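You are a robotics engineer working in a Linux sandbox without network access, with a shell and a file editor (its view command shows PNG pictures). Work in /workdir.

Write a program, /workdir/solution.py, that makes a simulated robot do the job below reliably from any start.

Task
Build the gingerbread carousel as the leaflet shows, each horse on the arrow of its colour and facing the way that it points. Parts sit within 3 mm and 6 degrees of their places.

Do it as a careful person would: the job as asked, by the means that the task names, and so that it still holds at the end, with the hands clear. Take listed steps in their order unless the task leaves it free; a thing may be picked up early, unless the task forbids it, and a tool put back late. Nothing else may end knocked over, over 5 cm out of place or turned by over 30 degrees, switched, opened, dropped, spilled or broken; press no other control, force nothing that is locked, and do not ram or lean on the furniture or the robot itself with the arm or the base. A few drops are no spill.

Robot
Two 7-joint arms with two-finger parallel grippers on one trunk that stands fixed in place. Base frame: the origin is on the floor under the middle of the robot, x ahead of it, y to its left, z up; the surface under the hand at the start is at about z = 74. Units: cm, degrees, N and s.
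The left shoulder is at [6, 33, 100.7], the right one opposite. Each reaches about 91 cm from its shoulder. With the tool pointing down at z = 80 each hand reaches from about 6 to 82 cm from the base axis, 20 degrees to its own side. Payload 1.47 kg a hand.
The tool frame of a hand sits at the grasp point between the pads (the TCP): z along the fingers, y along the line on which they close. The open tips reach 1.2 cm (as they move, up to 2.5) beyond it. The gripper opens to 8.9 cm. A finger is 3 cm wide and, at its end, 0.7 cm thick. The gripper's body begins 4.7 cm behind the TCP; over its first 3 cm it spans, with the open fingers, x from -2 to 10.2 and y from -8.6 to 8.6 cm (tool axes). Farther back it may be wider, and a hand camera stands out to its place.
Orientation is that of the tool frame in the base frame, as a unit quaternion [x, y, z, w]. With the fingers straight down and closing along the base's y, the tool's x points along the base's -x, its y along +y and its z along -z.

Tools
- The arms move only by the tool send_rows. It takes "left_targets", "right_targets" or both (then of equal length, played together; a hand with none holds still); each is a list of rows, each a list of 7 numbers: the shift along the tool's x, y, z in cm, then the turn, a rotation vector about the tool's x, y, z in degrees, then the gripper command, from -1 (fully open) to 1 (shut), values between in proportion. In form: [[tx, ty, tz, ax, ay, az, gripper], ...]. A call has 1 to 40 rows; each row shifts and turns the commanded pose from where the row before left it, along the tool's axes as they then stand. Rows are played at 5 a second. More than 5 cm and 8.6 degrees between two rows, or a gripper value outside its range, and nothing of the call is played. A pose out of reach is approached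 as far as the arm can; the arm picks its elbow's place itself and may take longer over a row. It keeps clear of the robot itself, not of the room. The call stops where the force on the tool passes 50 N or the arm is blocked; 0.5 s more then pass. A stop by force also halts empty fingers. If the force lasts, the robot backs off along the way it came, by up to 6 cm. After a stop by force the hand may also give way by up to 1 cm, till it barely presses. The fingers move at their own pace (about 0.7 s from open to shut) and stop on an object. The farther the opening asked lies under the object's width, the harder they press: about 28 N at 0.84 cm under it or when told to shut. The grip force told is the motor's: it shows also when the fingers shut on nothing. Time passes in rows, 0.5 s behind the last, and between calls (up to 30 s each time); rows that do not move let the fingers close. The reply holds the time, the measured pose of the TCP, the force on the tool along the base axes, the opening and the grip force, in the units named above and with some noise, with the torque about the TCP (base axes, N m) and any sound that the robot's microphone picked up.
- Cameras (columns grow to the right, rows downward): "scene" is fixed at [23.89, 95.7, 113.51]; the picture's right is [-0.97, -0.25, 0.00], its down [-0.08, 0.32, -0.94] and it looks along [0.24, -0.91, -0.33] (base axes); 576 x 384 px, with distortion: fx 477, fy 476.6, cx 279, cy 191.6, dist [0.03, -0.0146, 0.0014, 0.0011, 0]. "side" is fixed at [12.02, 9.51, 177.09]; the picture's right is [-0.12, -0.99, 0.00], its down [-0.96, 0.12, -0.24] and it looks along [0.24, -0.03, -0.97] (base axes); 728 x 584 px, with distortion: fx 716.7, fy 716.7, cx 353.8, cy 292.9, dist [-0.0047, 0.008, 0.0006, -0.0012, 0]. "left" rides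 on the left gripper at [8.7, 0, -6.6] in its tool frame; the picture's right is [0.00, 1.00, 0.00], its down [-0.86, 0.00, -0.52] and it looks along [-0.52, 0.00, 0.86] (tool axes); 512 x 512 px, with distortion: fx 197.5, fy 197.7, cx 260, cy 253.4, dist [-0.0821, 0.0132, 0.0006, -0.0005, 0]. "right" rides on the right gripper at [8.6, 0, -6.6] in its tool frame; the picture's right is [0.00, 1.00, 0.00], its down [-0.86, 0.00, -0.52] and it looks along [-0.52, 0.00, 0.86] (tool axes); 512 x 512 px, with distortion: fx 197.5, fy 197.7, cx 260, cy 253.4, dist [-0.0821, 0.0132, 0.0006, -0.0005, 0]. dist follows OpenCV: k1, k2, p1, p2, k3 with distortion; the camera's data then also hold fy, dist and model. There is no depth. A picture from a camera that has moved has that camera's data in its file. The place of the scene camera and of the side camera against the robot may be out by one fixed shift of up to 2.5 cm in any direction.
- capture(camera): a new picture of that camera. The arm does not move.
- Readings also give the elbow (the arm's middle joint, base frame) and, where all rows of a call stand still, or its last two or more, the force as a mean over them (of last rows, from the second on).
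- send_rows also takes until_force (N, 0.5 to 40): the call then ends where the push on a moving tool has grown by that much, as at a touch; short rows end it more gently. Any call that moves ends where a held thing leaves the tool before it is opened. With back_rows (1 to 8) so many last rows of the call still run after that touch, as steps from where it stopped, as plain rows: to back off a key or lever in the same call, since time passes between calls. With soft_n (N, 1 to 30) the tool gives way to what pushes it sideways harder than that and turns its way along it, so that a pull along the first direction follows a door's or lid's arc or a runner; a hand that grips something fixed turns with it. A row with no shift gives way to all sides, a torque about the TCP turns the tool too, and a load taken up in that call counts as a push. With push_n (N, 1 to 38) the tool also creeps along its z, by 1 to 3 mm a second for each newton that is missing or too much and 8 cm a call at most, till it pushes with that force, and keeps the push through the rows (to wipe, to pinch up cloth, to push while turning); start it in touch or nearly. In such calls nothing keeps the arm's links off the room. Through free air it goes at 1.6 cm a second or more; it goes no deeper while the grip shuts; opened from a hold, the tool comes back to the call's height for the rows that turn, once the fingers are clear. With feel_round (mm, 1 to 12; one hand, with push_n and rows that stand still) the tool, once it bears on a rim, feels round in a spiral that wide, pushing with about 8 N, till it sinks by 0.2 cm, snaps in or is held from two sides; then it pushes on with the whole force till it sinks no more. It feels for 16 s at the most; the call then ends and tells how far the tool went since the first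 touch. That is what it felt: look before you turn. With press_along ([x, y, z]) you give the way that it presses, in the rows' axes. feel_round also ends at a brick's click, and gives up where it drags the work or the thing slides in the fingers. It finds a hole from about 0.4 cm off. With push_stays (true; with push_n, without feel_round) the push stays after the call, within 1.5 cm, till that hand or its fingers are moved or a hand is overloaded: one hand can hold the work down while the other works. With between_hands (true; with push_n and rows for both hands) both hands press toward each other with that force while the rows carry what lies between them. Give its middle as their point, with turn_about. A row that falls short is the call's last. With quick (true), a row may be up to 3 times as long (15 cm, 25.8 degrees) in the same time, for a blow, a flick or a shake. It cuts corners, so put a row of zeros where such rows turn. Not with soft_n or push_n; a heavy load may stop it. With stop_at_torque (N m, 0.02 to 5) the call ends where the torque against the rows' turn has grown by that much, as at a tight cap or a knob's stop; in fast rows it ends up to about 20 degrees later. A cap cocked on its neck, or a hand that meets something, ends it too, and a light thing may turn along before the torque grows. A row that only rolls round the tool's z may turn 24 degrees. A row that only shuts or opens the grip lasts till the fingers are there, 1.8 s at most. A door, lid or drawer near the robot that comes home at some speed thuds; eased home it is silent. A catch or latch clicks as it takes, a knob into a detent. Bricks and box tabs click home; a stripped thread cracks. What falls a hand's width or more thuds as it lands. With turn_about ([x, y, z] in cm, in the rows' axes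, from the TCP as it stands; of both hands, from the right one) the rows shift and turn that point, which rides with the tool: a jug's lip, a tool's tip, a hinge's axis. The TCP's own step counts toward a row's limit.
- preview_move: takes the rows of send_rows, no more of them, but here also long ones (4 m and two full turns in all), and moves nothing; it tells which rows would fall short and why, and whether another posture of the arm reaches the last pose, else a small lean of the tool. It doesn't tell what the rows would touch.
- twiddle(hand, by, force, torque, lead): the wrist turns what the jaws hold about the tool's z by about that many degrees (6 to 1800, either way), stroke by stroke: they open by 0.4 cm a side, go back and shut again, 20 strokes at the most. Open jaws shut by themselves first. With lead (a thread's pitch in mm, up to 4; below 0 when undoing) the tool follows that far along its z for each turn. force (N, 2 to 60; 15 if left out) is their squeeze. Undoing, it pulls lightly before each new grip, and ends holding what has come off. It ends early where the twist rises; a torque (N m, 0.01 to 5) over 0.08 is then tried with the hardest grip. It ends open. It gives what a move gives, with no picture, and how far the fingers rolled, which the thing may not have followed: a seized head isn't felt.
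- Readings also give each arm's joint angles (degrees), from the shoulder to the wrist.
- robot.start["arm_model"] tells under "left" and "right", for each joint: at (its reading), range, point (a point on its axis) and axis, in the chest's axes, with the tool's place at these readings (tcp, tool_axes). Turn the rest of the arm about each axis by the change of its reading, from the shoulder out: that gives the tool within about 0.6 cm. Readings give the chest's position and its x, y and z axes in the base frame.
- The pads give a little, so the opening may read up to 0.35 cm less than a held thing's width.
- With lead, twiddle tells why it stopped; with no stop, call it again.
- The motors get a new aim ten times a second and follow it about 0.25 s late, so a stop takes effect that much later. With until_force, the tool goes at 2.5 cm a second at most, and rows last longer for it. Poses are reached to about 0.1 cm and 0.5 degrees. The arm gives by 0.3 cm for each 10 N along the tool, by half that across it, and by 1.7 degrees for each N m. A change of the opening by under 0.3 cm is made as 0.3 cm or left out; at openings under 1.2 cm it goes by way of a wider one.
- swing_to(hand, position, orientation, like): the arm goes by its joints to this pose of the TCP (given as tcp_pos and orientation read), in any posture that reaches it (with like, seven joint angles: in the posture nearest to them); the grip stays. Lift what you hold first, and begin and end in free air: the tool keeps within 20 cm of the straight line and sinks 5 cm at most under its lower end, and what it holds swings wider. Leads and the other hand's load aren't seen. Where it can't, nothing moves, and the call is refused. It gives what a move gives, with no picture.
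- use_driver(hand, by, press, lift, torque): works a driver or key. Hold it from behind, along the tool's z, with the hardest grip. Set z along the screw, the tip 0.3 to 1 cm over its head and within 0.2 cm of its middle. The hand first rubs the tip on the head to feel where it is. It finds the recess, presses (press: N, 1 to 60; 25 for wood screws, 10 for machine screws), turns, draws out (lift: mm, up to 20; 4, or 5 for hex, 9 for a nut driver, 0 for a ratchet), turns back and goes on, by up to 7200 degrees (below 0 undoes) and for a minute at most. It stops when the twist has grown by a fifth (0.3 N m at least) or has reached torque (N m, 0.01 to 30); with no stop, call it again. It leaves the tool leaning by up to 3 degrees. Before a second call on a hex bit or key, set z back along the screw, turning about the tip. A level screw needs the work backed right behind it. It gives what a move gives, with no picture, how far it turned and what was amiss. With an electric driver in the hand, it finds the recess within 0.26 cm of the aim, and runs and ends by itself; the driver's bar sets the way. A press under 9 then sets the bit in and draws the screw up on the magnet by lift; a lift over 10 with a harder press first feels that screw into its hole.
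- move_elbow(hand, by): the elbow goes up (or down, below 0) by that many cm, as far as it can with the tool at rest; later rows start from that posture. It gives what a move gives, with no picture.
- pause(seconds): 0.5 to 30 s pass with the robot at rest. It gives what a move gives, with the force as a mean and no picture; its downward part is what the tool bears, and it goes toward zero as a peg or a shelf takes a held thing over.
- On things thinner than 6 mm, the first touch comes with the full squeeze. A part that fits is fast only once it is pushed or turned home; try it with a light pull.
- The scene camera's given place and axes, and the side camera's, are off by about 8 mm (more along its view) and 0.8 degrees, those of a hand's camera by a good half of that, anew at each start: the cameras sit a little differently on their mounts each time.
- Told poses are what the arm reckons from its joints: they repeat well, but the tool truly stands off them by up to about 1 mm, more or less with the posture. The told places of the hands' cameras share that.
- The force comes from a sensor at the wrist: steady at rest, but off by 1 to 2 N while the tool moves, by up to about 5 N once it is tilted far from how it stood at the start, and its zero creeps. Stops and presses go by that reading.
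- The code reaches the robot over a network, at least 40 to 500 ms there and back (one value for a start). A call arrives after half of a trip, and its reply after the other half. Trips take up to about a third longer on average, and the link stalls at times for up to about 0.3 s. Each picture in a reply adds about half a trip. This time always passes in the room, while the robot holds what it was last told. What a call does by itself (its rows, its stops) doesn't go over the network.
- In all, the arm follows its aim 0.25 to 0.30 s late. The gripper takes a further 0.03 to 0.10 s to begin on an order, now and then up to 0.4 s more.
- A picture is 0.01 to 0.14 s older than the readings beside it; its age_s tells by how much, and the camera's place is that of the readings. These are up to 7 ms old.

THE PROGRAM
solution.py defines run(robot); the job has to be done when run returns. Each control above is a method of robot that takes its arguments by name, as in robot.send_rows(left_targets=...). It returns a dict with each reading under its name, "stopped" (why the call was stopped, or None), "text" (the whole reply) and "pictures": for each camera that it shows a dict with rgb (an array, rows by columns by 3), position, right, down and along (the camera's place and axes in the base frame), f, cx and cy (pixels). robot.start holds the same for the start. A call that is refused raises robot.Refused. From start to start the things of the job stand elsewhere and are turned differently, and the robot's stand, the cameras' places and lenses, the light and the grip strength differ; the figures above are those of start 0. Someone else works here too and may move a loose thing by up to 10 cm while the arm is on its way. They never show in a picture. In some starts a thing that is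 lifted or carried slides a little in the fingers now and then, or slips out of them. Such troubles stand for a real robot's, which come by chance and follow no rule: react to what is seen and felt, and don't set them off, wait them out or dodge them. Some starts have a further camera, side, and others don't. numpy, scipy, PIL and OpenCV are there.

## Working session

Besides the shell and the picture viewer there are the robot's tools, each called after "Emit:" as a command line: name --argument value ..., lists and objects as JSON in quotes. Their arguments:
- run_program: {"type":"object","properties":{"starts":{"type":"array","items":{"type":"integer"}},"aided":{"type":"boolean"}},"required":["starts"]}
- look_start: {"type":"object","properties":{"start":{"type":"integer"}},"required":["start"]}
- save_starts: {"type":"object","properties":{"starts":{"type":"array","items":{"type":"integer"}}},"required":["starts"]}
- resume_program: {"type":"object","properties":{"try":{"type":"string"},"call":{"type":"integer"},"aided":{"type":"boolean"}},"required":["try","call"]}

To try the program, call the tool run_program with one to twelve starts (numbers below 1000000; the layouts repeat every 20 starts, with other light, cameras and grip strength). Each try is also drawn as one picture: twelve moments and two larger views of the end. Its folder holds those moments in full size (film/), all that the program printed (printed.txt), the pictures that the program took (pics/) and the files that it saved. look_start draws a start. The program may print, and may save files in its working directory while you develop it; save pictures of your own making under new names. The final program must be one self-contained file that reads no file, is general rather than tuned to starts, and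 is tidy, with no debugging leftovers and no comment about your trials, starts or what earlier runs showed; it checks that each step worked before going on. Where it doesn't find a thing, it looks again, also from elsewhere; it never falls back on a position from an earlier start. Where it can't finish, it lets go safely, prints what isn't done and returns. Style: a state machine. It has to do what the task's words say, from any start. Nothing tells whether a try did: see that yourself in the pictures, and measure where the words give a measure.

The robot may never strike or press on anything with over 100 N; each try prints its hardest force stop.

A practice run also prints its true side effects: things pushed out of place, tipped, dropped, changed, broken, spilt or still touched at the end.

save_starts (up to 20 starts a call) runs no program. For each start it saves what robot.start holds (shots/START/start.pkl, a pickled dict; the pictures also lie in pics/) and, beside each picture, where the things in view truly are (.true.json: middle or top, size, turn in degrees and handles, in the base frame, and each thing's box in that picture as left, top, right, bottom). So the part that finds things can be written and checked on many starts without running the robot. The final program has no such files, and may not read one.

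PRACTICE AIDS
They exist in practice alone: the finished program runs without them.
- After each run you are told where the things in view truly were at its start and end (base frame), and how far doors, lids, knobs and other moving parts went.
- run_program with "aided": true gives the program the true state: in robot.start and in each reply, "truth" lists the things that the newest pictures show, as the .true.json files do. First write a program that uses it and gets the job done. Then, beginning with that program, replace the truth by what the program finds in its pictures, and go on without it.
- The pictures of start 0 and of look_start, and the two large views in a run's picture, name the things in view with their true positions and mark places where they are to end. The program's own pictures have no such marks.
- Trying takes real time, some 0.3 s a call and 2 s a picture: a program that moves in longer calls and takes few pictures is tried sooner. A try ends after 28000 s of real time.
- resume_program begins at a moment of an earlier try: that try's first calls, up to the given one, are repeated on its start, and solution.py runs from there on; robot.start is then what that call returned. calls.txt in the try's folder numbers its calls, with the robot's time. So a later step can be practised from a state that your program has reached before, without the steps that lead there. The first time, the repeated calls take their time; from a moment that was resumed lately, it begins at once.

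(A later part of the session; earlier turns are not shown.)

Emit:
run_program --starts '[3,4,5]' --aided true

```text
start 3: the program ran to its end; ended at 60 s after 40 calls; force stops 0; side effects: horse yellow is still touched; picture: runs/007_start3/film.png
truly, at the start (base frame, cm): gingerbread base middle [43.3, 17.2, 76.9], turned -91.0 degrees; pink gingerbread horse middle [45.9, -16.0, 79.0], turned 179.0 degrees; blue gingerbread horse middle [46.1, -0.4, 79.0], turned -1.0 degrees; green gingerbread horse middle [45.8, -21.2, 79.0], turned -1.0 degrees; yellow gingerbread horse middle [46.0, -5.6, 79.0], turned 179.0 degrees; purple gingerbread horse middle [46.0, -10.8, 79.0], turned -1.0 degrees; wafer column middle [29.0, 33.9, 80.8], turned -91.0 degrees; candy stick middle [31.5, -4.3, 82.6], turned -91.0 degrees; gumdrop middle [26.7, 27.8, 76.5], turned -91.0 degrees; candy stick middle [31.5, -8.9, 82.6], turned -91.0 degrees; gumdrop middle [26.7, 22.6, 76.5], turned -91.0 degrees; candy stick middle [31.4, -13.5, 82.6], turned -91.0 degrees; gumdrop middle [26.6, 17.4, 76.5], turned -91.0 degrees; candy stick middle [31.4, -18.1, 82.6], turned -91.0 degrees; gumdrop middle [26.5, 12.2, 76.5], turned -91.0 degrees; candy stick middle [31.3, -22.7, 82.6], turned -91.0 degrees
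truly, at the end (base frame, cm): gingerbread base middle [43.3, 17.2, 76.9], turned -91.0 degrees; pink gingerbread horse middle [45.9, -16.0, 79.0], turned 179.0 degrees; blue gingerbread horse middle [46.1, -0.4, 79.0], turned 0.0 degrees; green gingerbread horse middle [45.8, -21.2, 79.0], turned -1.0 degrees; yellow gingerbread horse middle [46.0, -5.6, 79.0], turned 179.0 degrees; purple gingerbread horse middle [46.0, -10.8, 79.0], turned -1.0 degrees; wafer column middle [29.0, 33.9, 80.8], turned -91.0 degrees; candy stick middle [31.5, -4.3, 82.6], turned -91.0 degrees; gumdrop middle [26.7, 27.8, 76.5], turned -91.0 degrees; candy stick middle [31.5, -8.9, 82.6], turned -91.0 degrees; gumdrop middle [26.7, 22.6, 76.5], turned -91.0 degrees; candy stick middle [31.4, -13.5, 82.6], turned -91.0 degrees; gumdrop middle [26.6, 17.4, 76.5], turned -91.0 degrees; candy stick middle [31.4, -18.1, 82.6], turned -91.0 degrees; gumdrop middle [26.5, 12.2, 76.5], turned -91.0 degrees; candy stick middle [31.3, -22.7, 82.6], turned -91.0 degrees
ask 2.0 send right 1 {} t 1.6 pos [ 38.85  -5.25 107.28] err [ 0.01 -0.02  0.01] [0.   0.   0.11] F [-0.4, -0.1, -0.1] open 1.94 0.0 elb -32.49  []
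swing right dt 4.4 pos [46.05 -0.42 92.03] err [-0.03  0.02  0.03] [ 0.11 -0.23 -0.15] want [ 39.  11.   0. 111.   0.  58.  40.] 0.0 j [34.8, 11.5, 4.6, 110.7, -0.8, 58.0, 40.3] elb [14.81, -26.4, 128.41] open 1.94 None 2.8
ask 2.0 send right 1 {} t 7.0 pos [46.05 -0.42 92.04] err [-0.03  0.02  0.04] [ 0.11 -0.23 -0.27] F [0.0, 0.2, 0.2] open 1.94 0.1 elb -26.4  []
send right 1 {} t 7.9 pos [46.12 -0.47 88.07] err [ 0.04 -0.03  0.07] [ 0.11 -0.23 -0.15] F [-0.3, 0.2, 0.4] open 1.94 0.0 elb -25.3  []
send right 1 {} t 8.8 pos [46.07 -0.48 88.05] err [-0.01 -0.04  0.05] [ 0.11 -0.23 -0.27] F [-0.2, 0.1, 0.0] open 1.94 0.1 elb -25.3  []
send right 2 {} t 10.0 pos [46.12 -0.43 81.31] err [0.04 0.01 0.01] [ 0.11 -0.23 -0.27] F [-0.4, 0.0, 0.2] open 1.94 0.0 elb -23.4  []
ask 2.0 send right 1 {} t 34.2 pos [46.1  -0.46 81.3 ] err [ 0.02 -0.02  0.  ] [ 0.11 -0.23 -0.27] F [-0.2, 0.1, -0.1] open 2.05 0.0 elb -23.4  []
send right 2 {} t 35.3 pos [46.04 -0.42 87.98] err [-0.04  0.02 -0.02] [ 0.11 -0.23 -0.27] F [-0.3, -0.2, -0.3] open 2.05 0.1 elb -25.28  []
send right 2 {} t 36.5 pos [45.99 -5.65 87.96] err [-0.02 -0.01 -0.04] [ 0.11 -0.12 -0.04] F [-0.3, 0.0, 0.1] open 2.05 0.1 elb -27.51  []
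send right 2 {} t 37.6 pos [45.99 -5.62 81.29] err [-0.02  0.02 -0.01] [-0.   -0.23 -0.04] F [-0.3, 0.2, -0.3] open 2.05 0.1 elb -25.61  []
RES 0.80:4 0.79:0 0.78:3 0.77:4 0.76:4 0.75:5 0.74:4 0.73:4 0.72:4 0.71:4 0.70:5 0.69:5 0.68:5 0.67:4 0.66:5
RES 0.80:0 0.79:3 0.78:4 0.77:4 0.76:5 0.75:5 0.74:4 0.73:5 0.72:5 0.71:5 0.70:4 0.69:5 0.68:5 0.67:5 0.66:5

start 4: the program ran to its end; ended at 71 s after 40 calls; force stops 0; side effects: horse yellow is still touched; picture: runs/007_start4/film.png
truly, at the start (base frame, cm): gingerbread base middle [53.7, 2.9, 76.9], turned -90.0 degrees; pink gingerbread horse middle [56.9, -30.3, 79.0], turned -180.0 degrees; blue gingerbread horse middle [56.8, -14.7, 79.0], turned 0.0 degrees; green gingerbread horse middle [56.9, -35.5, 79.0], turned 0.0 degrees; yellow gingerbread horse middle [56.8, -19.9, 79.0], turned -180.0 degrees; purple gingerbread horse middle [56.8, -25.1, 79.0], turned 0.0 degrees; wafer column middle [39.1, 19.3, 80.8], turned -90.0 degrees; candy stick middle [42.3, -18.8, 82.6], turned -90.0 degrees; gumdrop middle [37.0, 13.2, 76.5], turned -90.0 degrees; candy stick middle [42.3, -23.4, 82.6], turned -90.0 degrees; gumdrop middle [37.0, 8.0, 76.5], turned -90.0 degrees; candy stick middle [42.4, -28.0, 82.6], turned -90.0 degrees; gumdrop middle [37.0, 2.8, 76.5], turned -90.0 degrees; candy stick middle [42.4, -32.6, 82.6], turned -90.0 degrees; gumdrop middle [37.0, -2.4, 76.5], turned -90.0 degrees; candy stick middle [42.4, -37.2, 82.6], turned -90.0 degrees
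truly, at the end (base frame, cm): gingerbread base middle [53.7, 2.9, 76.9], turned -90.0 degrees; pink gingerbread horse middle [56.9, -30.3, 79.0], turned -180.0 degrees; blue gingerbread horse middle [56.8, -14.7, 79.0], turned 0.0 degrees; green gingerbread horse middle [56.9, -35.5, 79.0], turned 0.0 degrees; yellow gingerbread horse middle [56.8, -19.9, 79.0], turned -180.0 degrees; purple gingerbread horse middle [56.8, -25.1, 79.0], turned 0.0 degrees; wafer column middle [39.1, 19.3, 80.8], turned -90.0 degrees; candy stick middle [42.3, -18.8, 82.6], turned -90.0 degrees; gumdrop middle [37.0, 13.2, 76.5], turned -90.0 degrees; candy stick middle [42.3, -23.4, 82.6], turned -90.0 degrees; gumdrop middle [37.0, 8.0, 76.5], turned -90.0 degrees; candy stick middle [42.4, -28.0, 82.6], turned -90.0 degrees; gumdrop middle [37.0, 2.8, 76.5], turned -90.0 degrees; candy stick middle [42.4, -32.6, 82.6], turned -90.0 degrees; gumdrop middle [37.0, -2.4, 76.5], turned -90.0 degrees; candy stick middle [42.4, -37.2, 82.6], turned -90.0 degrees
ask 2.0 send right 1 {} t 1.8 pos [ 36.11 -15.15 108.98] err [ 0.   -0.02  0.  ] [0. 0. 0.] F [-0.1, 0.1, 0.1] open 1.97 0.0 elb -41.6  []
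swing right dt 4.3 pos [ 56.82 -14.69  91.94] err [ 0.02 -0.01 -0.06] [ 0.   -0.11 -0.03] want [ 20.  16.   0. 105.  -0.  59.  20.] 0.0 j [20.8, 15.9, -1.2, 104.8, 0.5, 59.4, 19.1] elb [18.2, -28.49, 127.4] open 1.97 None 2.7
ask 2.0 send right 1 {} t 7.3 pos [ 56.79 -14.68  91.98] err [-0.01  0.   -0.02] [ 0.   -0.11 -0.03] F [-0.2, -0.2, 0.1] open 1.97 0.0 elb -28.5  []
send right 1 {} t 8.7 pos [ 56.82 -14.67  87.95] err [ 0.02  0.01 -0.05] [ 0.   -0.11 -0.03] F [-0.1, -0.3, 0.1] open 1.97 0.2 elb -28.0  []
send right 1 {} t 9.9 pos [ 56.83 -14.67  88.  ] err [0.03 0.01 0.  ] [ 0.   -0.11 -0.03] F [0.0, -0.1, -0.1] open 1.97 0.1 elb -28.0  []
send right 2 {} t 11.3 pos [ 56.81 -14.65  81.39] err [0.01 0.03 0.09] [ 0.   -0.11 -0.03] F [0.1, 0.1, 0.5] open 1.97 0.1 elb -27.09  []
ask 2.0 send right 1 {} t 39.5 pos [ 56.76 -14.67  81.34] err [-0.04  0.01  0.04] [ 0.   -0.11 -0.03] F [0.1, 0.2, 0.0] open 2.04 0.1 elb -27.09  []
send right 2 {} t 40.9 pos [ 56.72 -14.69  87.96] err [-0.08 -0.01 -0.04] [ 0.   -0.11 -0.14] F [0.0, 0.0, -0.4] open 2.04 0.0 elb -28.1  []
send right 2 {} t 42.3 pos [ 56.79 -19.81  87.99] err [-0.04  0.07 -0.01] [ 0.11 -0.11 -0.14] F [-0.4, 0.5, -0.3] open 2.04 0.1 elb -29.5  []
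send right 2 {} t 43.8 pos [ 56.76 -19.89  81.25] err [-0.07 -0.01 -0.05] [ 0.   -0.11 -0.03] F [0.2, 0.1, 0.0] open 2.04 0.1 elb -28.7  []
RES 0.80:3 0.79:0 0.78:2 0.77:4 0.76:4 0.75:4 0.74:4 0.73:4 0.72:4 0.71:4 0.70:4 0.69:4 0.68:4 0.67:5 0.66:5
RES 0.80:0 0.79:2 0.78:4 0.77:4 0.76:4 0.75:5 0.74:5 0.73:5 0.72:4 0.71:5 0.70:5 0.69:4 0.68:5 0.67:5 0.66:4

start 5: the program ran to its end; ended at 55 s after 40 calls; force stops 0; side effects: horse yellow is still touched; picture: runs/007_start5/film.png
truly, at the start (base frame, cm): gingerbread base middle [48.5, 10.4, 76.9], turned -91.0 degrees; pink gingerbread horse middle [51.2, -22.8, 79.0], turned 179.0 degrees; blue gingerbread horse middle [51.3, -7.2, 79.0], turned -1.0 degrees; green gingerbread horse middle [51.1, -28.0, 79.0], turned -1.0 degrees; yellow gingerbread horse middle [51.2, -12.4, 79.0], turned 179.0 degrees; purple gingerbread horse middle [51.2, -17.6, 79.0], turned -1.0 degrees; wafer column middle [34.1, 27.0, 80.8], turned -91.0 degrees; candy stick middle [36.8, -11.1, 82.6], turned -91.0 degrees; gumdrop middle [31.8, 21.0, 76.5], turned -91.0 degrees; candy stick middle [36.7, -15.7, 82.6], turned -91.0 degrees; gumdrop middle [31.8, 15.8, 76.5], turned -91.0 degrees; candy stick middle [36.7, -20.3, 82.6], turned -91.0 degrees; gumdrop middle [31.8, 10.6, 76.5], turned -91.0 degrees; candy stick middle [36.6, -24.9, 82.6], turned -91.0 degrees; gumdrop middle [31.7, 5.4, 76.5], turned -91.0 degrees; candy stick middle [36.6, -29.5, 82.6], turned -91.0 degrees
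truly, at the end (base frame, cm): gingerbread base middle [48.5, 10.4, 76.9], turned -91.0 degrees; pink gingerbread horse middle [51.2, -22.8, 79.0], turned 179.0 degrees; blue gingerbread horse middle [51.3, -7.2, 79.0], turned 0.0 degrees; green gingerbread horse middle [51.1, -28.0, 79.0], turned -1.0 degrees; yellow gingerbread horse middle [51.3, -12.4, 79.0], turned 180.0 degrees; purple gingerbread horse middle [51.2, -17.6, 79.0], turned -1.0 degrees; wafer column middle [34.1, 27.0, 80.8], turned -91.0 degrees; candy stick middle [36.8, -11.1, 82.6], turned -91.0 degrees; gumdrop middle [31.8, 21.0, 76.5], turned -91.0 degrees; candy stick middle [36.7, -15.7, 82.6], turned -91.0 degrees; gumdrop middle [31.8, 15.8, 76.5], turned -91.0 degrees; candy stick middle [36.7, -20.3, 82.6], turned -91.0 degrees; gumdrop middle [31.8, 10.6, 76.5], turned -91.0 degrees; candy stick middle [36.6, -24.9, 82.6], turned -91.0 degrees; gumdrop middle [31.7, 5.4, 76.5], turned -91.0 degrees; candy stick middle [36.6, -29.5, 82.6], turned -91.0 degrees
ask 2.0 send right 1 {} t 1.5 pos [ 45.45  -8.77 104.41] err [ 0.01 -0.01  0.01] [0. 0. 0.] F [0.0, 0.0, 0.1] open 1.95 0.0 elb -31.02  []
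swing right dt 4.3 pos [51.36 -7.25 92.01] err [ 0.02 -0.02  0.01] [-0.23 -0.23  0.07] want [ 30.  12.   0. 110.  -0.  58.  30.] 0.0 j [29.5, 12.5, 0.1, 109.3, -0.1, 58.5, 30.3] elb [15.99, -27.31, 128.2] open 1.95 None 2.9
ask 2.0 send right 1 {} t 6.6 pos [51.34 -7.24 92.  ] err [-0.   -0.01  0.  ] [-0.12 -0.23  0.07] F [0.1, -0.2, -0.2] open 1.95 0.2 elb -27.31  []
send right 1 {} t 7.6 pos [51.34 -7.24 88.01] err [-0.   -0.01  0.01] [ 0.   -0.    0.07] F [0.0, 0.0, 0.0] open 1.95 0.0 elb -26.7  []
send right 1 {} t 8.4 pos [51.34 -7.24 88.03] err [-0.   -0.01  0.03] [0.   0.11 0.07] F [-0.1, 0.0, -0.1] open 1.95 0.0 elb -26.7  []
send right 2 {} t 9.3 pos [51.39 -7.2  81.31] err [0.05 0.03 0.01] [ 0.   -0.    0.07] F [-0.1, 0.0, 0.2] open 1.95 0.0 elb -25.31  []
ask 2.0 send right 1 {} t 30.7 pos [51.35 -7.23 81.28] err [ 0.01 -0.   -0.02] [ 0.   -0.    0.07] F [-0.4, 0.0, 0.0] open 2.04 0.1 elb -25.31  []
send right 2 {} t 31.7 pos [51.31 -7.25 88.02] err [-0.03 -0.02  0.02] [0.   0.11 0.07] F [-0.3, -0.1, -0.3] open 2.04 0.0 elb -26.81  []
send right 2 {} t 32.9 pos [ 51.27 -12.44  88.04] err [-0.03 -0.01  0.04] [0.   0.11 0.07] F [-0.2, 0.1, -0.1] open 2.04 0.0 elb -28.5  []
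send right 2 {} t 33.8 pos [ 51.3  -12.38  81.31] err [0.   0.05 0.01] [-0.11  0.    0.07] F [-0.2, 0.2, 0.1] open 2.04 0.1 elb -27.11  []
RES 0.80:2 0.79:4 0.78:4 0.77:3 0.76:4 0.75:3 0.74:4 0.73:4 0.72:4 0.71:4 0.70:3 0.69:4 0.68:4 0.67:4 0.66:3
RES 0.80:0 0.79:2 0.78:3 0.77:3 0.76:4 0.75:4 0.74:4 0.73:3 0.72:3 0.71:4 0.70:4 0.69:4 0.68:4 0.67:4 0.66:4
```

```bash
cd /workdir && ls && cat xlib.py && cat util.py
```

```text
ba0.py
ba1.py
cal0.pkl
cal1.pkl
e1.py
e2.py
e3.py
e4.py
e5.py
e6.py
pics
runs
shots
solution.py
start0
t.py
util.py
v
xlib.py
import pickle, time
import numpy as np
from scipy.spatial.transform import Rotation as Rot
np.set_printoptions(precision=2,suppress=True,linewidth=200)
def down(yaw,pitch=0.0,roll=0.0):
    """tool x heads to yaw; pitch>0 tips the fingers away from the camera's side"""
    return (Rot.from_euler('z',yaw,degrees=True)*Rot.from_euler('x',180,degrees=True)*Rot.from_euler('y',-pitch,degrees=True)*Rot.from_euler('x',roll,degrees=True))
class X:
    def __init__(s,robot):
        s.r=robot; s.last=robot.start; s.log=[]
        s.g={h:(-1.0 if robot.start[h+'_opening']>8 else 1.0) for h in('left','right')}
        s.cmd={h:s.pose(h) for h in('left','right')}
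    def pose(s,h): return np.array(s.last[h+'_tcp_pos']),Rot.from_quat(s.last[h+'_orientation'])
    def rows(s,h,p1,R1,g=None,step=4.0,ang=8.0):
        p0,R0=s.cmd[h]; p1=np.array(p1,float)
        g=s.g[h] if g is None else g
        rv=(R0.inv()*R1).as_rotvec()
        n=int(max(1,np.ceil(np.linalg.norm(p1-p0)/step),np.ceil(np.degrees(np.linalg.norm(rv))/ang)))
        out=[]
        for k in range(n):
            Rk=R0*Rot.from_rotvec(rv*k/n)
            out.append([*map(float,Rk.inv().apply((p1-p0)/n)),*map(float,np.degrees(rv/n)),float(g)])
        s.cmd[h]=(p1,R1); s.g[h]=g
        return out
    def send(s,h,rows,**kw):
        t=time.time()
        for i in range(0,len(rows),40):
            s.last=s.r.send_rows(**{h+'_targets':rows[i:i+40]},**kw)
        p,R=s.pose(h)
        print('send',h,len(rows),kw,'t',s.last['t'],'pos',p,'err',p-s.cmd[h][0],np.degrees((s.cmd[h][1].inv()*R).as_rotvec()),'F',s.last[h+'_force'],'open',s.last[h+'_opening'],s.last[h+'_grip_force'],'elb',s.last[h+'_elbow'][1],(s.last['stopped'] or '')[:70],[l for l in s.last['text'].split('\n') if 'sound' in l or 'heard' in l])
        if s.last['stopped'] or np.linalg.norm(p-s.cmd[h][0])>0.5 or (s.cmd[h][1].inv()*R).magnitude()>0.03: s.cmd[h]=(p,R)
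        return s.last
    def go(s,h,p,R=None,g=None,step=4.0,ang=8.0,**kw):
        return s.send(h,s.rows(h,p,s.cmd[h][1] if R is None else R,g,step,ang),**kw)
    def snap(s,cam,tag=''):
        r=s.r.capture(camera=cam); 
        p=dict(r['pictures'][cam]); p['tag']=tag; p['cam']=cam; p['read']={k:v for k,v in s.last.items() if k not in('pictures',)}; p['truth']=r.get('truth')
        s.log.append(p); return p
    def dump(s): pickle.dump(s.log,open('log.pkl','wb'))
    def grip(s,h,w):
        g=float(np.clip(1-2*w/8.9,-1,1)); s.g[h]=g
        print('ask',w,end=' ');return s.send(h,[[0,0,0,0,0,0,g]])
    def look(s,h,target,yaw,pitch,dist,off=0,tag=''):
        """camera at dist from target, seen off degrees above the picture's middle"""
        R=down(yaw,pitch); a=np.radians(31.2-off)
        d=R.apply([-np.sin(a),0,np.cos(a)])
        s.go(h,np.array(target)-d*dist-R.apply([8.7,0,-6.6]),R)
        return s.snap(h,tag)
from scipy.optimize import least_squares
def chain(m,q):
    R=np.eye(3);t=np.zeros(3);pts=[]
    ax=np.array(m['axis']);ax/=np.linalg.norm(ax,axis=1,keepdims=True)
    rs=Rot.from_rotvec(ax*np.radians(np.array(q)-m['at'])[:,None]).as_matrix()
    for pt,r in zip(np.array(m['point']),rs):
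        pts.append(R@pt+t); t=t+R@(pt-r@pt); R=R@r
    pts.append(R@m['tcp']+t)
    return np.array(pts)+[0,0,100.7],R@np.array(m['tool_axes']).T
def posture(m,h,p,R):
    sg=1 if h=='right' else -1
    head=np.degrees(np.arctan2(p[1]+33*sg,p[0]-6)); yaw=np.degrees(np.arctan2(*R.apply([1,0,0])[1::-1]))
    w=lambda a:(a+180)%360-180
    q0=np.array([sg*head,0,0,115,0,65,np.clip(sg*w(head-yaw),-165,165)])
    lo,hi=np.array(m['range']).T+[[4],[-4]]; lo[0],hi[0]=-85,85
    def f(q):
        pts,Rq=chain(m,q)
        return np.r_[pts[-1]-p,30*(R.inv()*Rot.from_matrix(Rq)).as_rotvec(),.002*(q[0]-sg*head),.002*q[2],.15*max(0,-30-pts[3,1])]
    s=least_squares(f,np.clip(q0,lo+1,hi-1),bounds=(lo,hi))
    return s.x,np.linalg.norm(s.fun[:6]),chain(m,s.x)[0]
def swing(s,h,p,R):
    q,e,pts=posture(s.r.start['arm_model'][h],h,np.array(p,float),R);t=time.time();t0=s.last['t']
    s.last=s.r.swing_to(hand=h,position=list(map(float,p)),orientation=R.as_quat().tolist(),like=q.tolist())
    s.cmd[h]=(np.array(p,float),R);pp,RR=s.pose(h)
    print('swing',h,'dt',round(s.last['t']-t0,1),'pos',pp,'err',pp-p,np.degrees((R.inv()*RR).as_rotvec()),'want',q.round(0),round(e,2),'j',s.last[h+'_joint angles'],'elb',s.last[h+'_elbow'],'open',s.last[h+'_opening'],s.last['stopped'],round(time.time()-t,1))
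X.swing=swing
def slook(s,h,target,yaw,pitch,dist,off=0,tag=''):
    R=down(yaw,pitch); a=np.radians(31.2-off); d=R.apply([-np.sin(a),0,np.cos(a)])
    s.swing(h,np.array(target)-d*dist-R.apply([8.7,0,-6.6]),R); return s.snap(h,tag)
X.slook=slook
import pickle, json, numpy as np, cv2
from PIL import Image
def load(s): return pickle.load(open(f'/workdir/shots/{s}/start.pkl','rb'))
def truth(s):
    return json.load(open(f'/workdir/shots/{s}/pics/000_scene.true.json'))['things']
def save(name,im): Image.fromarray(im).save(f'/workdir/v/{name}.png')
def up(im,k,interp=cv2.INTER_CUBIC): return cv2.resize(im,None,fx=k,fy=k,interpolation=interp)
def grid(ims,nc):
    h=max(i.shape[0] for i in ims); w=max(i.shape[1] for i in ims)
    nr=(len(ims)+nc-1)//nc
    o=np.zeros((nr*h,nc*w,3),np.uint8)
    for k,i in enumerate(ims):
        if i.ndim==2: i=np.dstack([i]*3)
        o[k//nc*h:k//nc*h+i.shape[0],k%nc*w:k%nc*w+i.shape[1]]=i
    return o
def K(p): return np.array([[p['f'],0,p['cx']],[0,p['fy'],p['cy']],[0,0,1]])
def ray(p,uv):
    n=cv2.undistortPointsIter(np.array(uv,float).reshape(-1,1,2),K(p),np.array(p['dist'],float),None,None,(3,50,1e-9)).reshape(-1,2)
    R=np.array([p['right'],p['down'],p['along']])
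    d=np.c_[n,np.ones(len(n))]@R
    return d/np.linalg.norm(d,axis=1,keepdims=True)
def onz(p,uv,z):
    d=ray(p,uv); o=np.array(p['position'])
    return o+d*((z-o[2])/d[:,2:3])
def tri(obs):
    A=np.zeros((3,3));b=np.zeros(3)
    for p,uv in obs:
        d=ray(p,uv)[0]; M=np.eye(3)-np.outer(d,d); A+=M; b+=M@np.array(p['position'])
    return np.linalg.solve(A,b)
np.set_printoptions(precision=2,suppress=True,linewidth=200)
from scipy.spatial.transform import Rotation as Rot
def proj(p,P):
    R=np.array([p['right'],p['down'],p['along']]); c=(np.asarray(P,float)-p['position'])@R.T
    x=c[...,0]/c[...,2]; y=c[...,1]/c[...,2]; r=x*x+y*y; k1,k2,p1,p2,k3=p['dist']
    g=1+r*(k1+r*(k2+r*k3))
    return np.stack([p['f']*(x*g+2*p1*x*y+p2*(r+2*x*x))+p['cx'],p['fy']*(y*g+p1*(r+2*y*y)+2*p2*x*y)+p['cy']],-1)
def rect(p,o,ex,ey,w,h,res):
    u=(np.arange(int(w/res))-int(w/res)//2)*res; v=(np.arange(int(h/res))-int(h/res)//2)*res
    P=np.array(o)+u[None,:,None]*np.array(ex)-v[:,None,None]*np.array(ey)
    uv=proj(p,P).astype(np.float32)
    return cv2.remap(p['rgb'],uv[...,0],uv[...,1],cv2.INTER_CUBIC)
def ruled(im,res,step=1.0):
    im=im.copy();h,w=im.shape[:2];o=im.copy()
    for k in range(-30,31):
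        c=(0,255,255) if k%5==0 else (255,255,255)
        cv2.line(o,(int(w//2+k*step/res),0),(int(w//2+k*step/res),h),c,1);cv2.line(o,(0,int(h//2+k*step/res)),(w,int(h//2+k*step/res)),c,1)
    return cv2.addWeighted(im,.7,o,.3,0)
def fk(m,q):
    R=Rot.identity();t=np.zeros(3);pts=[]
    for a,pt,ax,qq in zip(m['at'],m['point'],m['axis'],q):
        pt=np.array(pt);pts.append(R.apply(pt)+t); r=Rot.from_rotvec(np.array(ax)/np.linalg.norm(ax)*np.radians(qq-a))
        t=t+R.apply(pt-r.apply(pt));R=R*r
    pts.append(R.apply(m['tcp'])+t)
    return np.array(pts)+[0,0,100.7]
```

```bash
cd /workdir && cat ba0.py && cat ba1.py && ls runs runs/* shots/0 shots/0/pics start0/pics
```

```text
from util import *
from scipy.optimize import least_squares
from scipy.ndimage import map_coordinates, gaussian_filter1d
def corr(p,c):
    R=np.array([p['right'],p['down'],p['along']]).T
    R=Rot.from_matrix(R).as_matrix()
    q=dict(p); q['position']=p['position']+R@c[3:6]; R2=R@Rot.from_rotvec(c[:3]).as_matrix()
    q['right'],q['down'],q['along']=R2.T
    if len(c)>6: q['f']=p['f']*(1+c[6]);q['fy']=p['fy']*(1+c[6]);q['cx']=p['cx']+c[7];q['cy']=p['cy']+c[8]
    return q
def circ(c,r,n):
    a=np.arange(n)*2*np.pi/n; d=np.c_[np.cos(a),np.sin(a),0*a]
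    return np.array(c)+r*d,np.c_[-d[:,1],d[:,0],0*a]
def poly(v,ns):
    P=[];T=[]
    for a,b,n in zip(v,np.roll(v,-1,0),ns):
        if n==0: continue
        t=(np.arange(n)+1)/(n+1); P.append(a+t[:,None]*(b-a)); T.append(np.tile((b-a)/np.linalg.norm(b-a),(n,1)))
    return np.vstack(P),np.vstack(T)
def base(m):
    rh,dh,rs,sl,sw,dc,tail,hw,hb,hh,tip,za,R,so=m
    out=[circ([0,0,0],dc/2,24)+(0,),circ([0,0,0],R,40)+(2,)]
    for k in range(5):
        r=Rot.from_euler('z',72*k,degrees=True); P,T=circ([rh,0,0],dh/2,12); out.append((r.apply(P),r.apply(T),0))
        r=Rot.from_euler('z',72*k+36,degrees=True)
        P,T=poly(np.array([[rs-sw/2,-sl/2+so,za],[rs+sw/2,-sl/2+so,za],[rs+sw/2,sl/2+so,za],[rs-sw/2,sl/2+so,za]]),[1,6,1,6]); out.append((r.apply(P),r.apply(T),0))
        P,T=poly(np.array([[rs-hw,tail,za],[rs+hw,tail,za],[rs+hw,hb,za],[rs+hh,hb,za],[rs,tip,za],[rs-hh,hb,za],[rs-hw,hb,za]]),[4,6,0,3,3,0,6]); out.append((r.apply(P),r.apply(T),1))
    return np.vstack([o[0] for o in out]),np.vstack([o[1] for o in out]),np.concatenate([[o[2]]*len(o[0]) for o in out])
def edges(p,P,T,rng):
    uv=proj(p,P); t=proj(p,P+0.01*T)-uv; t/=np.linalg.norm(t,axis=1,keepdims=True); n=np.c_[t[:,1],-t[:,0]]
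    s=np.arange(-rng-1,rng+1.01,0.25)
    g=uv[:,None,None]+s[None,:,None,None]*n[:,None,None]+np.array([-.7,0,.7])[None,None,:,None]*t[:,None,None]
    im=p['rgb'].astype(np.float32)
    pr=np.stack([map_coordinates(im[...,c],[g[...,1],g[...,0]],order=1).mean(2) for c in range(3)],-1)
    d=np.linalg.norm(gaussian_filter1d(pr,2.4,axis=1,order=1,mode='nearest'),axis=2)*4
    k=d[:,3:-3].argmax(1)+3; i=np.arange(len(k))
    a,b,c=d[i,k-1],d[i,k],d[i,k+1]
    ok=(b>6)&(b>=a)&(b>=c)&(uv>6).all(1)&(uv<505).all(1)
    off=s[k]+0.25*(a-c)/(2*(a-2*b+c)-1e-9)
    return uv+off[:,None]*n,n,ok
def place(P,x): return Rot.from_euler('z',x[3]).apply(P)+x[:3]
if __name__=='__main__':
  L=pickle.load(open('runs/003_start0/log.pkl','rb'))
  res={}
  for tag in('baseR','baseL'):
    V=[p for p in L if p['tag']==tag]
    m0=np.array([7.7,1.05,6.35,3.05,.85,3.6,-1.9,1.12,1.8,1.5,3.15,0.0,9.35,0])
    # per view init by centre hole + stick holes
    obs=[]
    for p in V:
        im=rect(p,[48.2,13,78.4],[1,0,0],[0,1,0],22,22,0.05).astype(float).sum(2)
        T=np.zeros((360,360),np.float32)
        P,_,_=base(m0); cv2.circle(T,(180,180),36,1,-1)
        for k in range(5): cv2.circle(T,(int(180+154*np.cos(k*1.2566)),int(180-154*np.sin(k*1.2566))),10,4,-1)
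        r=cv2.matchTemplate(-np.log(im+20).astype(np.float32),T,cv2.TM_CCOEFF); v,u=np.unravel_index(r.argmax(),r.shape)
        obs.append(np.array([48.2+(u-40)*.05,13-(v-40)*.05,78.4,0]))
    for intr in (0,1):
      x=np.r_[48.2,13,78.4,0,m0,np.zeros(6+3*intr)]
      for it,rng in enumerate([3,2,1.5,1.5]):
        P,T,kind=base(x[4:18]); E=[]
        for p,o in zip(V,obs):
            E.append(edges(p,place(P,o),T,rng) if it==0 else edges(corr(p,x[18:]),place(P,x),Rot.from_euler('z',x[3]).apply(T),rng))
        def f(x,split=False):
            P=place(base(x[4:18])[0],x)
            r=[(((proj(corr(p,x[18:]),P)-e)*n).sum(1)*np.where(kind==2,.3,1))[ok] for p,(e,n,ok) in zip(V,E)]
            return r if split else np.concatenate(r)
        s=least_squares(f,x,loss='cauchy',f_scale=0.3,x_scale='jac'); x=s.x
      np.set_printoptions(precision=3)
      print(tag,'pose',x[:4],'\n model',x[4:18],'\n cam',np.degrees(x[18:21]),x[21:],'\n mad',np.array([np.median(abs(r)) for r in f(x,True)]))
      if not intr:
        res[tag]=x
        for p,(e,n,ok) in zip(V,E):
            q=corr(p,x[18:]);P=base(x[4:18])[0]
            s=least_squares(lambda y:((proj(q,place(P,y))-e)*n).sum(1)[ok&(kind<2)],x[:4],loss='cauchy',f_scale=.3)
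            print('   view',(s.x-x[:4])*[1,1,1,57.3],np.median(abs(s.fun)).round(3))
  pickle.dump(res,open('cal0.pkl','wb'))
from ba0 import *
np.set_printoptions(precision=3)
L=pickle.load(open('runs/003_start0/log.pkl','rb')); L2=pickle.load(open('runs/002_start0/log.pkl','rb'))
res=pickle.load(open('cal0.pkl','rb'))
x=res['baseR'].copy(); x[4+8]=1.8; x[4+9]=1.5
def fit(V,x,free,rngs,obs=None):
    for it,rng in enumerate(rngs):
        P,T,kind=base(x[4:18])
        E=[edges(p,place(P,obs[i]),T,rng) if (obs and it==0) else edges(corr(p,x[18:]),place(P,x),T,rng) for i,p in enumerate(V)]
        def f(y,split=False):
            z=x.copy(); z[free]=y
            P=place(base(z[4:18])[0],z)
            r=[(((proj(corr(p,z[18:]),P)-e)*n).sum(1)*np.where(kind==2,.3,1))[ok] for p,(e,n,ok) in zip(V,E)]
            return r if split else np.concatenate(r)
        s=least_squares(f,x[free],loss='cauchy',f_scale=0.3,x_scale='jac'); x=x.copy(); x[free]=s.x
    print('pose',x[:4],'\n model',x[4:18],'\n cam',np.degrees(x[18:21]),x[21:],'\n mad',np.array([np.median(abs(r)) for r in f(s.x,True)]))
    for p,(e,n,ok) in zip(V,E):
        q=corr(p,x[18:]);P=base(x[4:18])[0]
        s=least_squares(lambda y:((proj(q,place(P,y))-e)*n).sum(1)[ok&(kind<2)],x[:4],loss='cauchy',f_scale=.3)
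        print('   view',(s.x-x[:4])*[1,1,1,57.3],np.median(abs(s.fun)).round(3))
    return x
V=L[:8]+[L2[7],L2[8],L2[9],L[27],L[34]]
xr=fit(V,x,[i for i in range(24) if i not in(12,13)],[3,2,1.5,1.5])
V=L[8:15]; obs=[]
for p in V:
    im=rect(p,[48.2,13,78.4],[1,0,0],[0,1,0],22,22,0.05).astype(float).sum(2)
    T=np.zeros((360,360),np.float32); cv2.circle(T,(180,180),36,1,-1)
    for k in range(5): cv2.circle(T,(int(180+154*np.cos(k*1.2566)),int(180-154*np.sin(k*1.2566))),10,4,-1)
    r=cv2.matchTemplate(-np.log(im+20).astype(np.float32),T,cv2.TM_CCOEFF); v,u=np.unravel_index(r.argmax(),r.shape)
    obs.append(np.array([48.2+(u-40)*.05,13-(v-40)*.05,78.4,0]))
x=xr.copy(); x[18:]=0
xl=fit(V,x,[0,1,2,3,18,19,20,21,22,23],[4,4,3,2,1.5,1.5],obs)
pickle.dump({'right':xr,'left':xl},open('cal1.pkl','wb'))
runs:
002_start0
003_start0
004_start0
005_start0
005_start1
006_start2
007_start3
007_start4
007_start5

runs/002_start0:
calls.txt
film
film.png
log.pkl
pics
printed.txt
solution.py

runs/003_start0:
calls.txt
film
film.png
log.pkl
pics
printed.txt
solution.py

runs/004_start0:
calls.txt
film
film.png
log.pkl
pics
printed.txt
solution.py

runs/005_start0:
calls.txt
film
film.png
log.pkl
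pics
printed.txt
solution.py

runs/005_start1:
calls.txt
film
film.png
log.pkl
pics
printed.txt
solution.py

runs/006_start2:
calls.txt
film
film.png
pics
printed.txt
solution.py

runs/007_start3:
calls.txt
film
film.png
pics
printed.txt
solution.py

runs/007_start4:
calls.txt
film
film.png
pics
printed.txt
solution.py

runs/007_start5:
calls.txt
film
film.png
pics
printed.txt
solution.py

shots/0:
pics
start.pkl

shots/0/pics:
000_left.json
000_left.png
000_left.true.json
000_right.json
000_right.png
000_right.true.json
000_scene.json
000_scene.png
000_scene.true.json
000_side.json
000_side.png
000_side.true.json

start0/pics:
000_left.json
000_left.png
000_right.json
000_right.png
000_scene.json
000_scene.png
000_side.json
000_side.png
```

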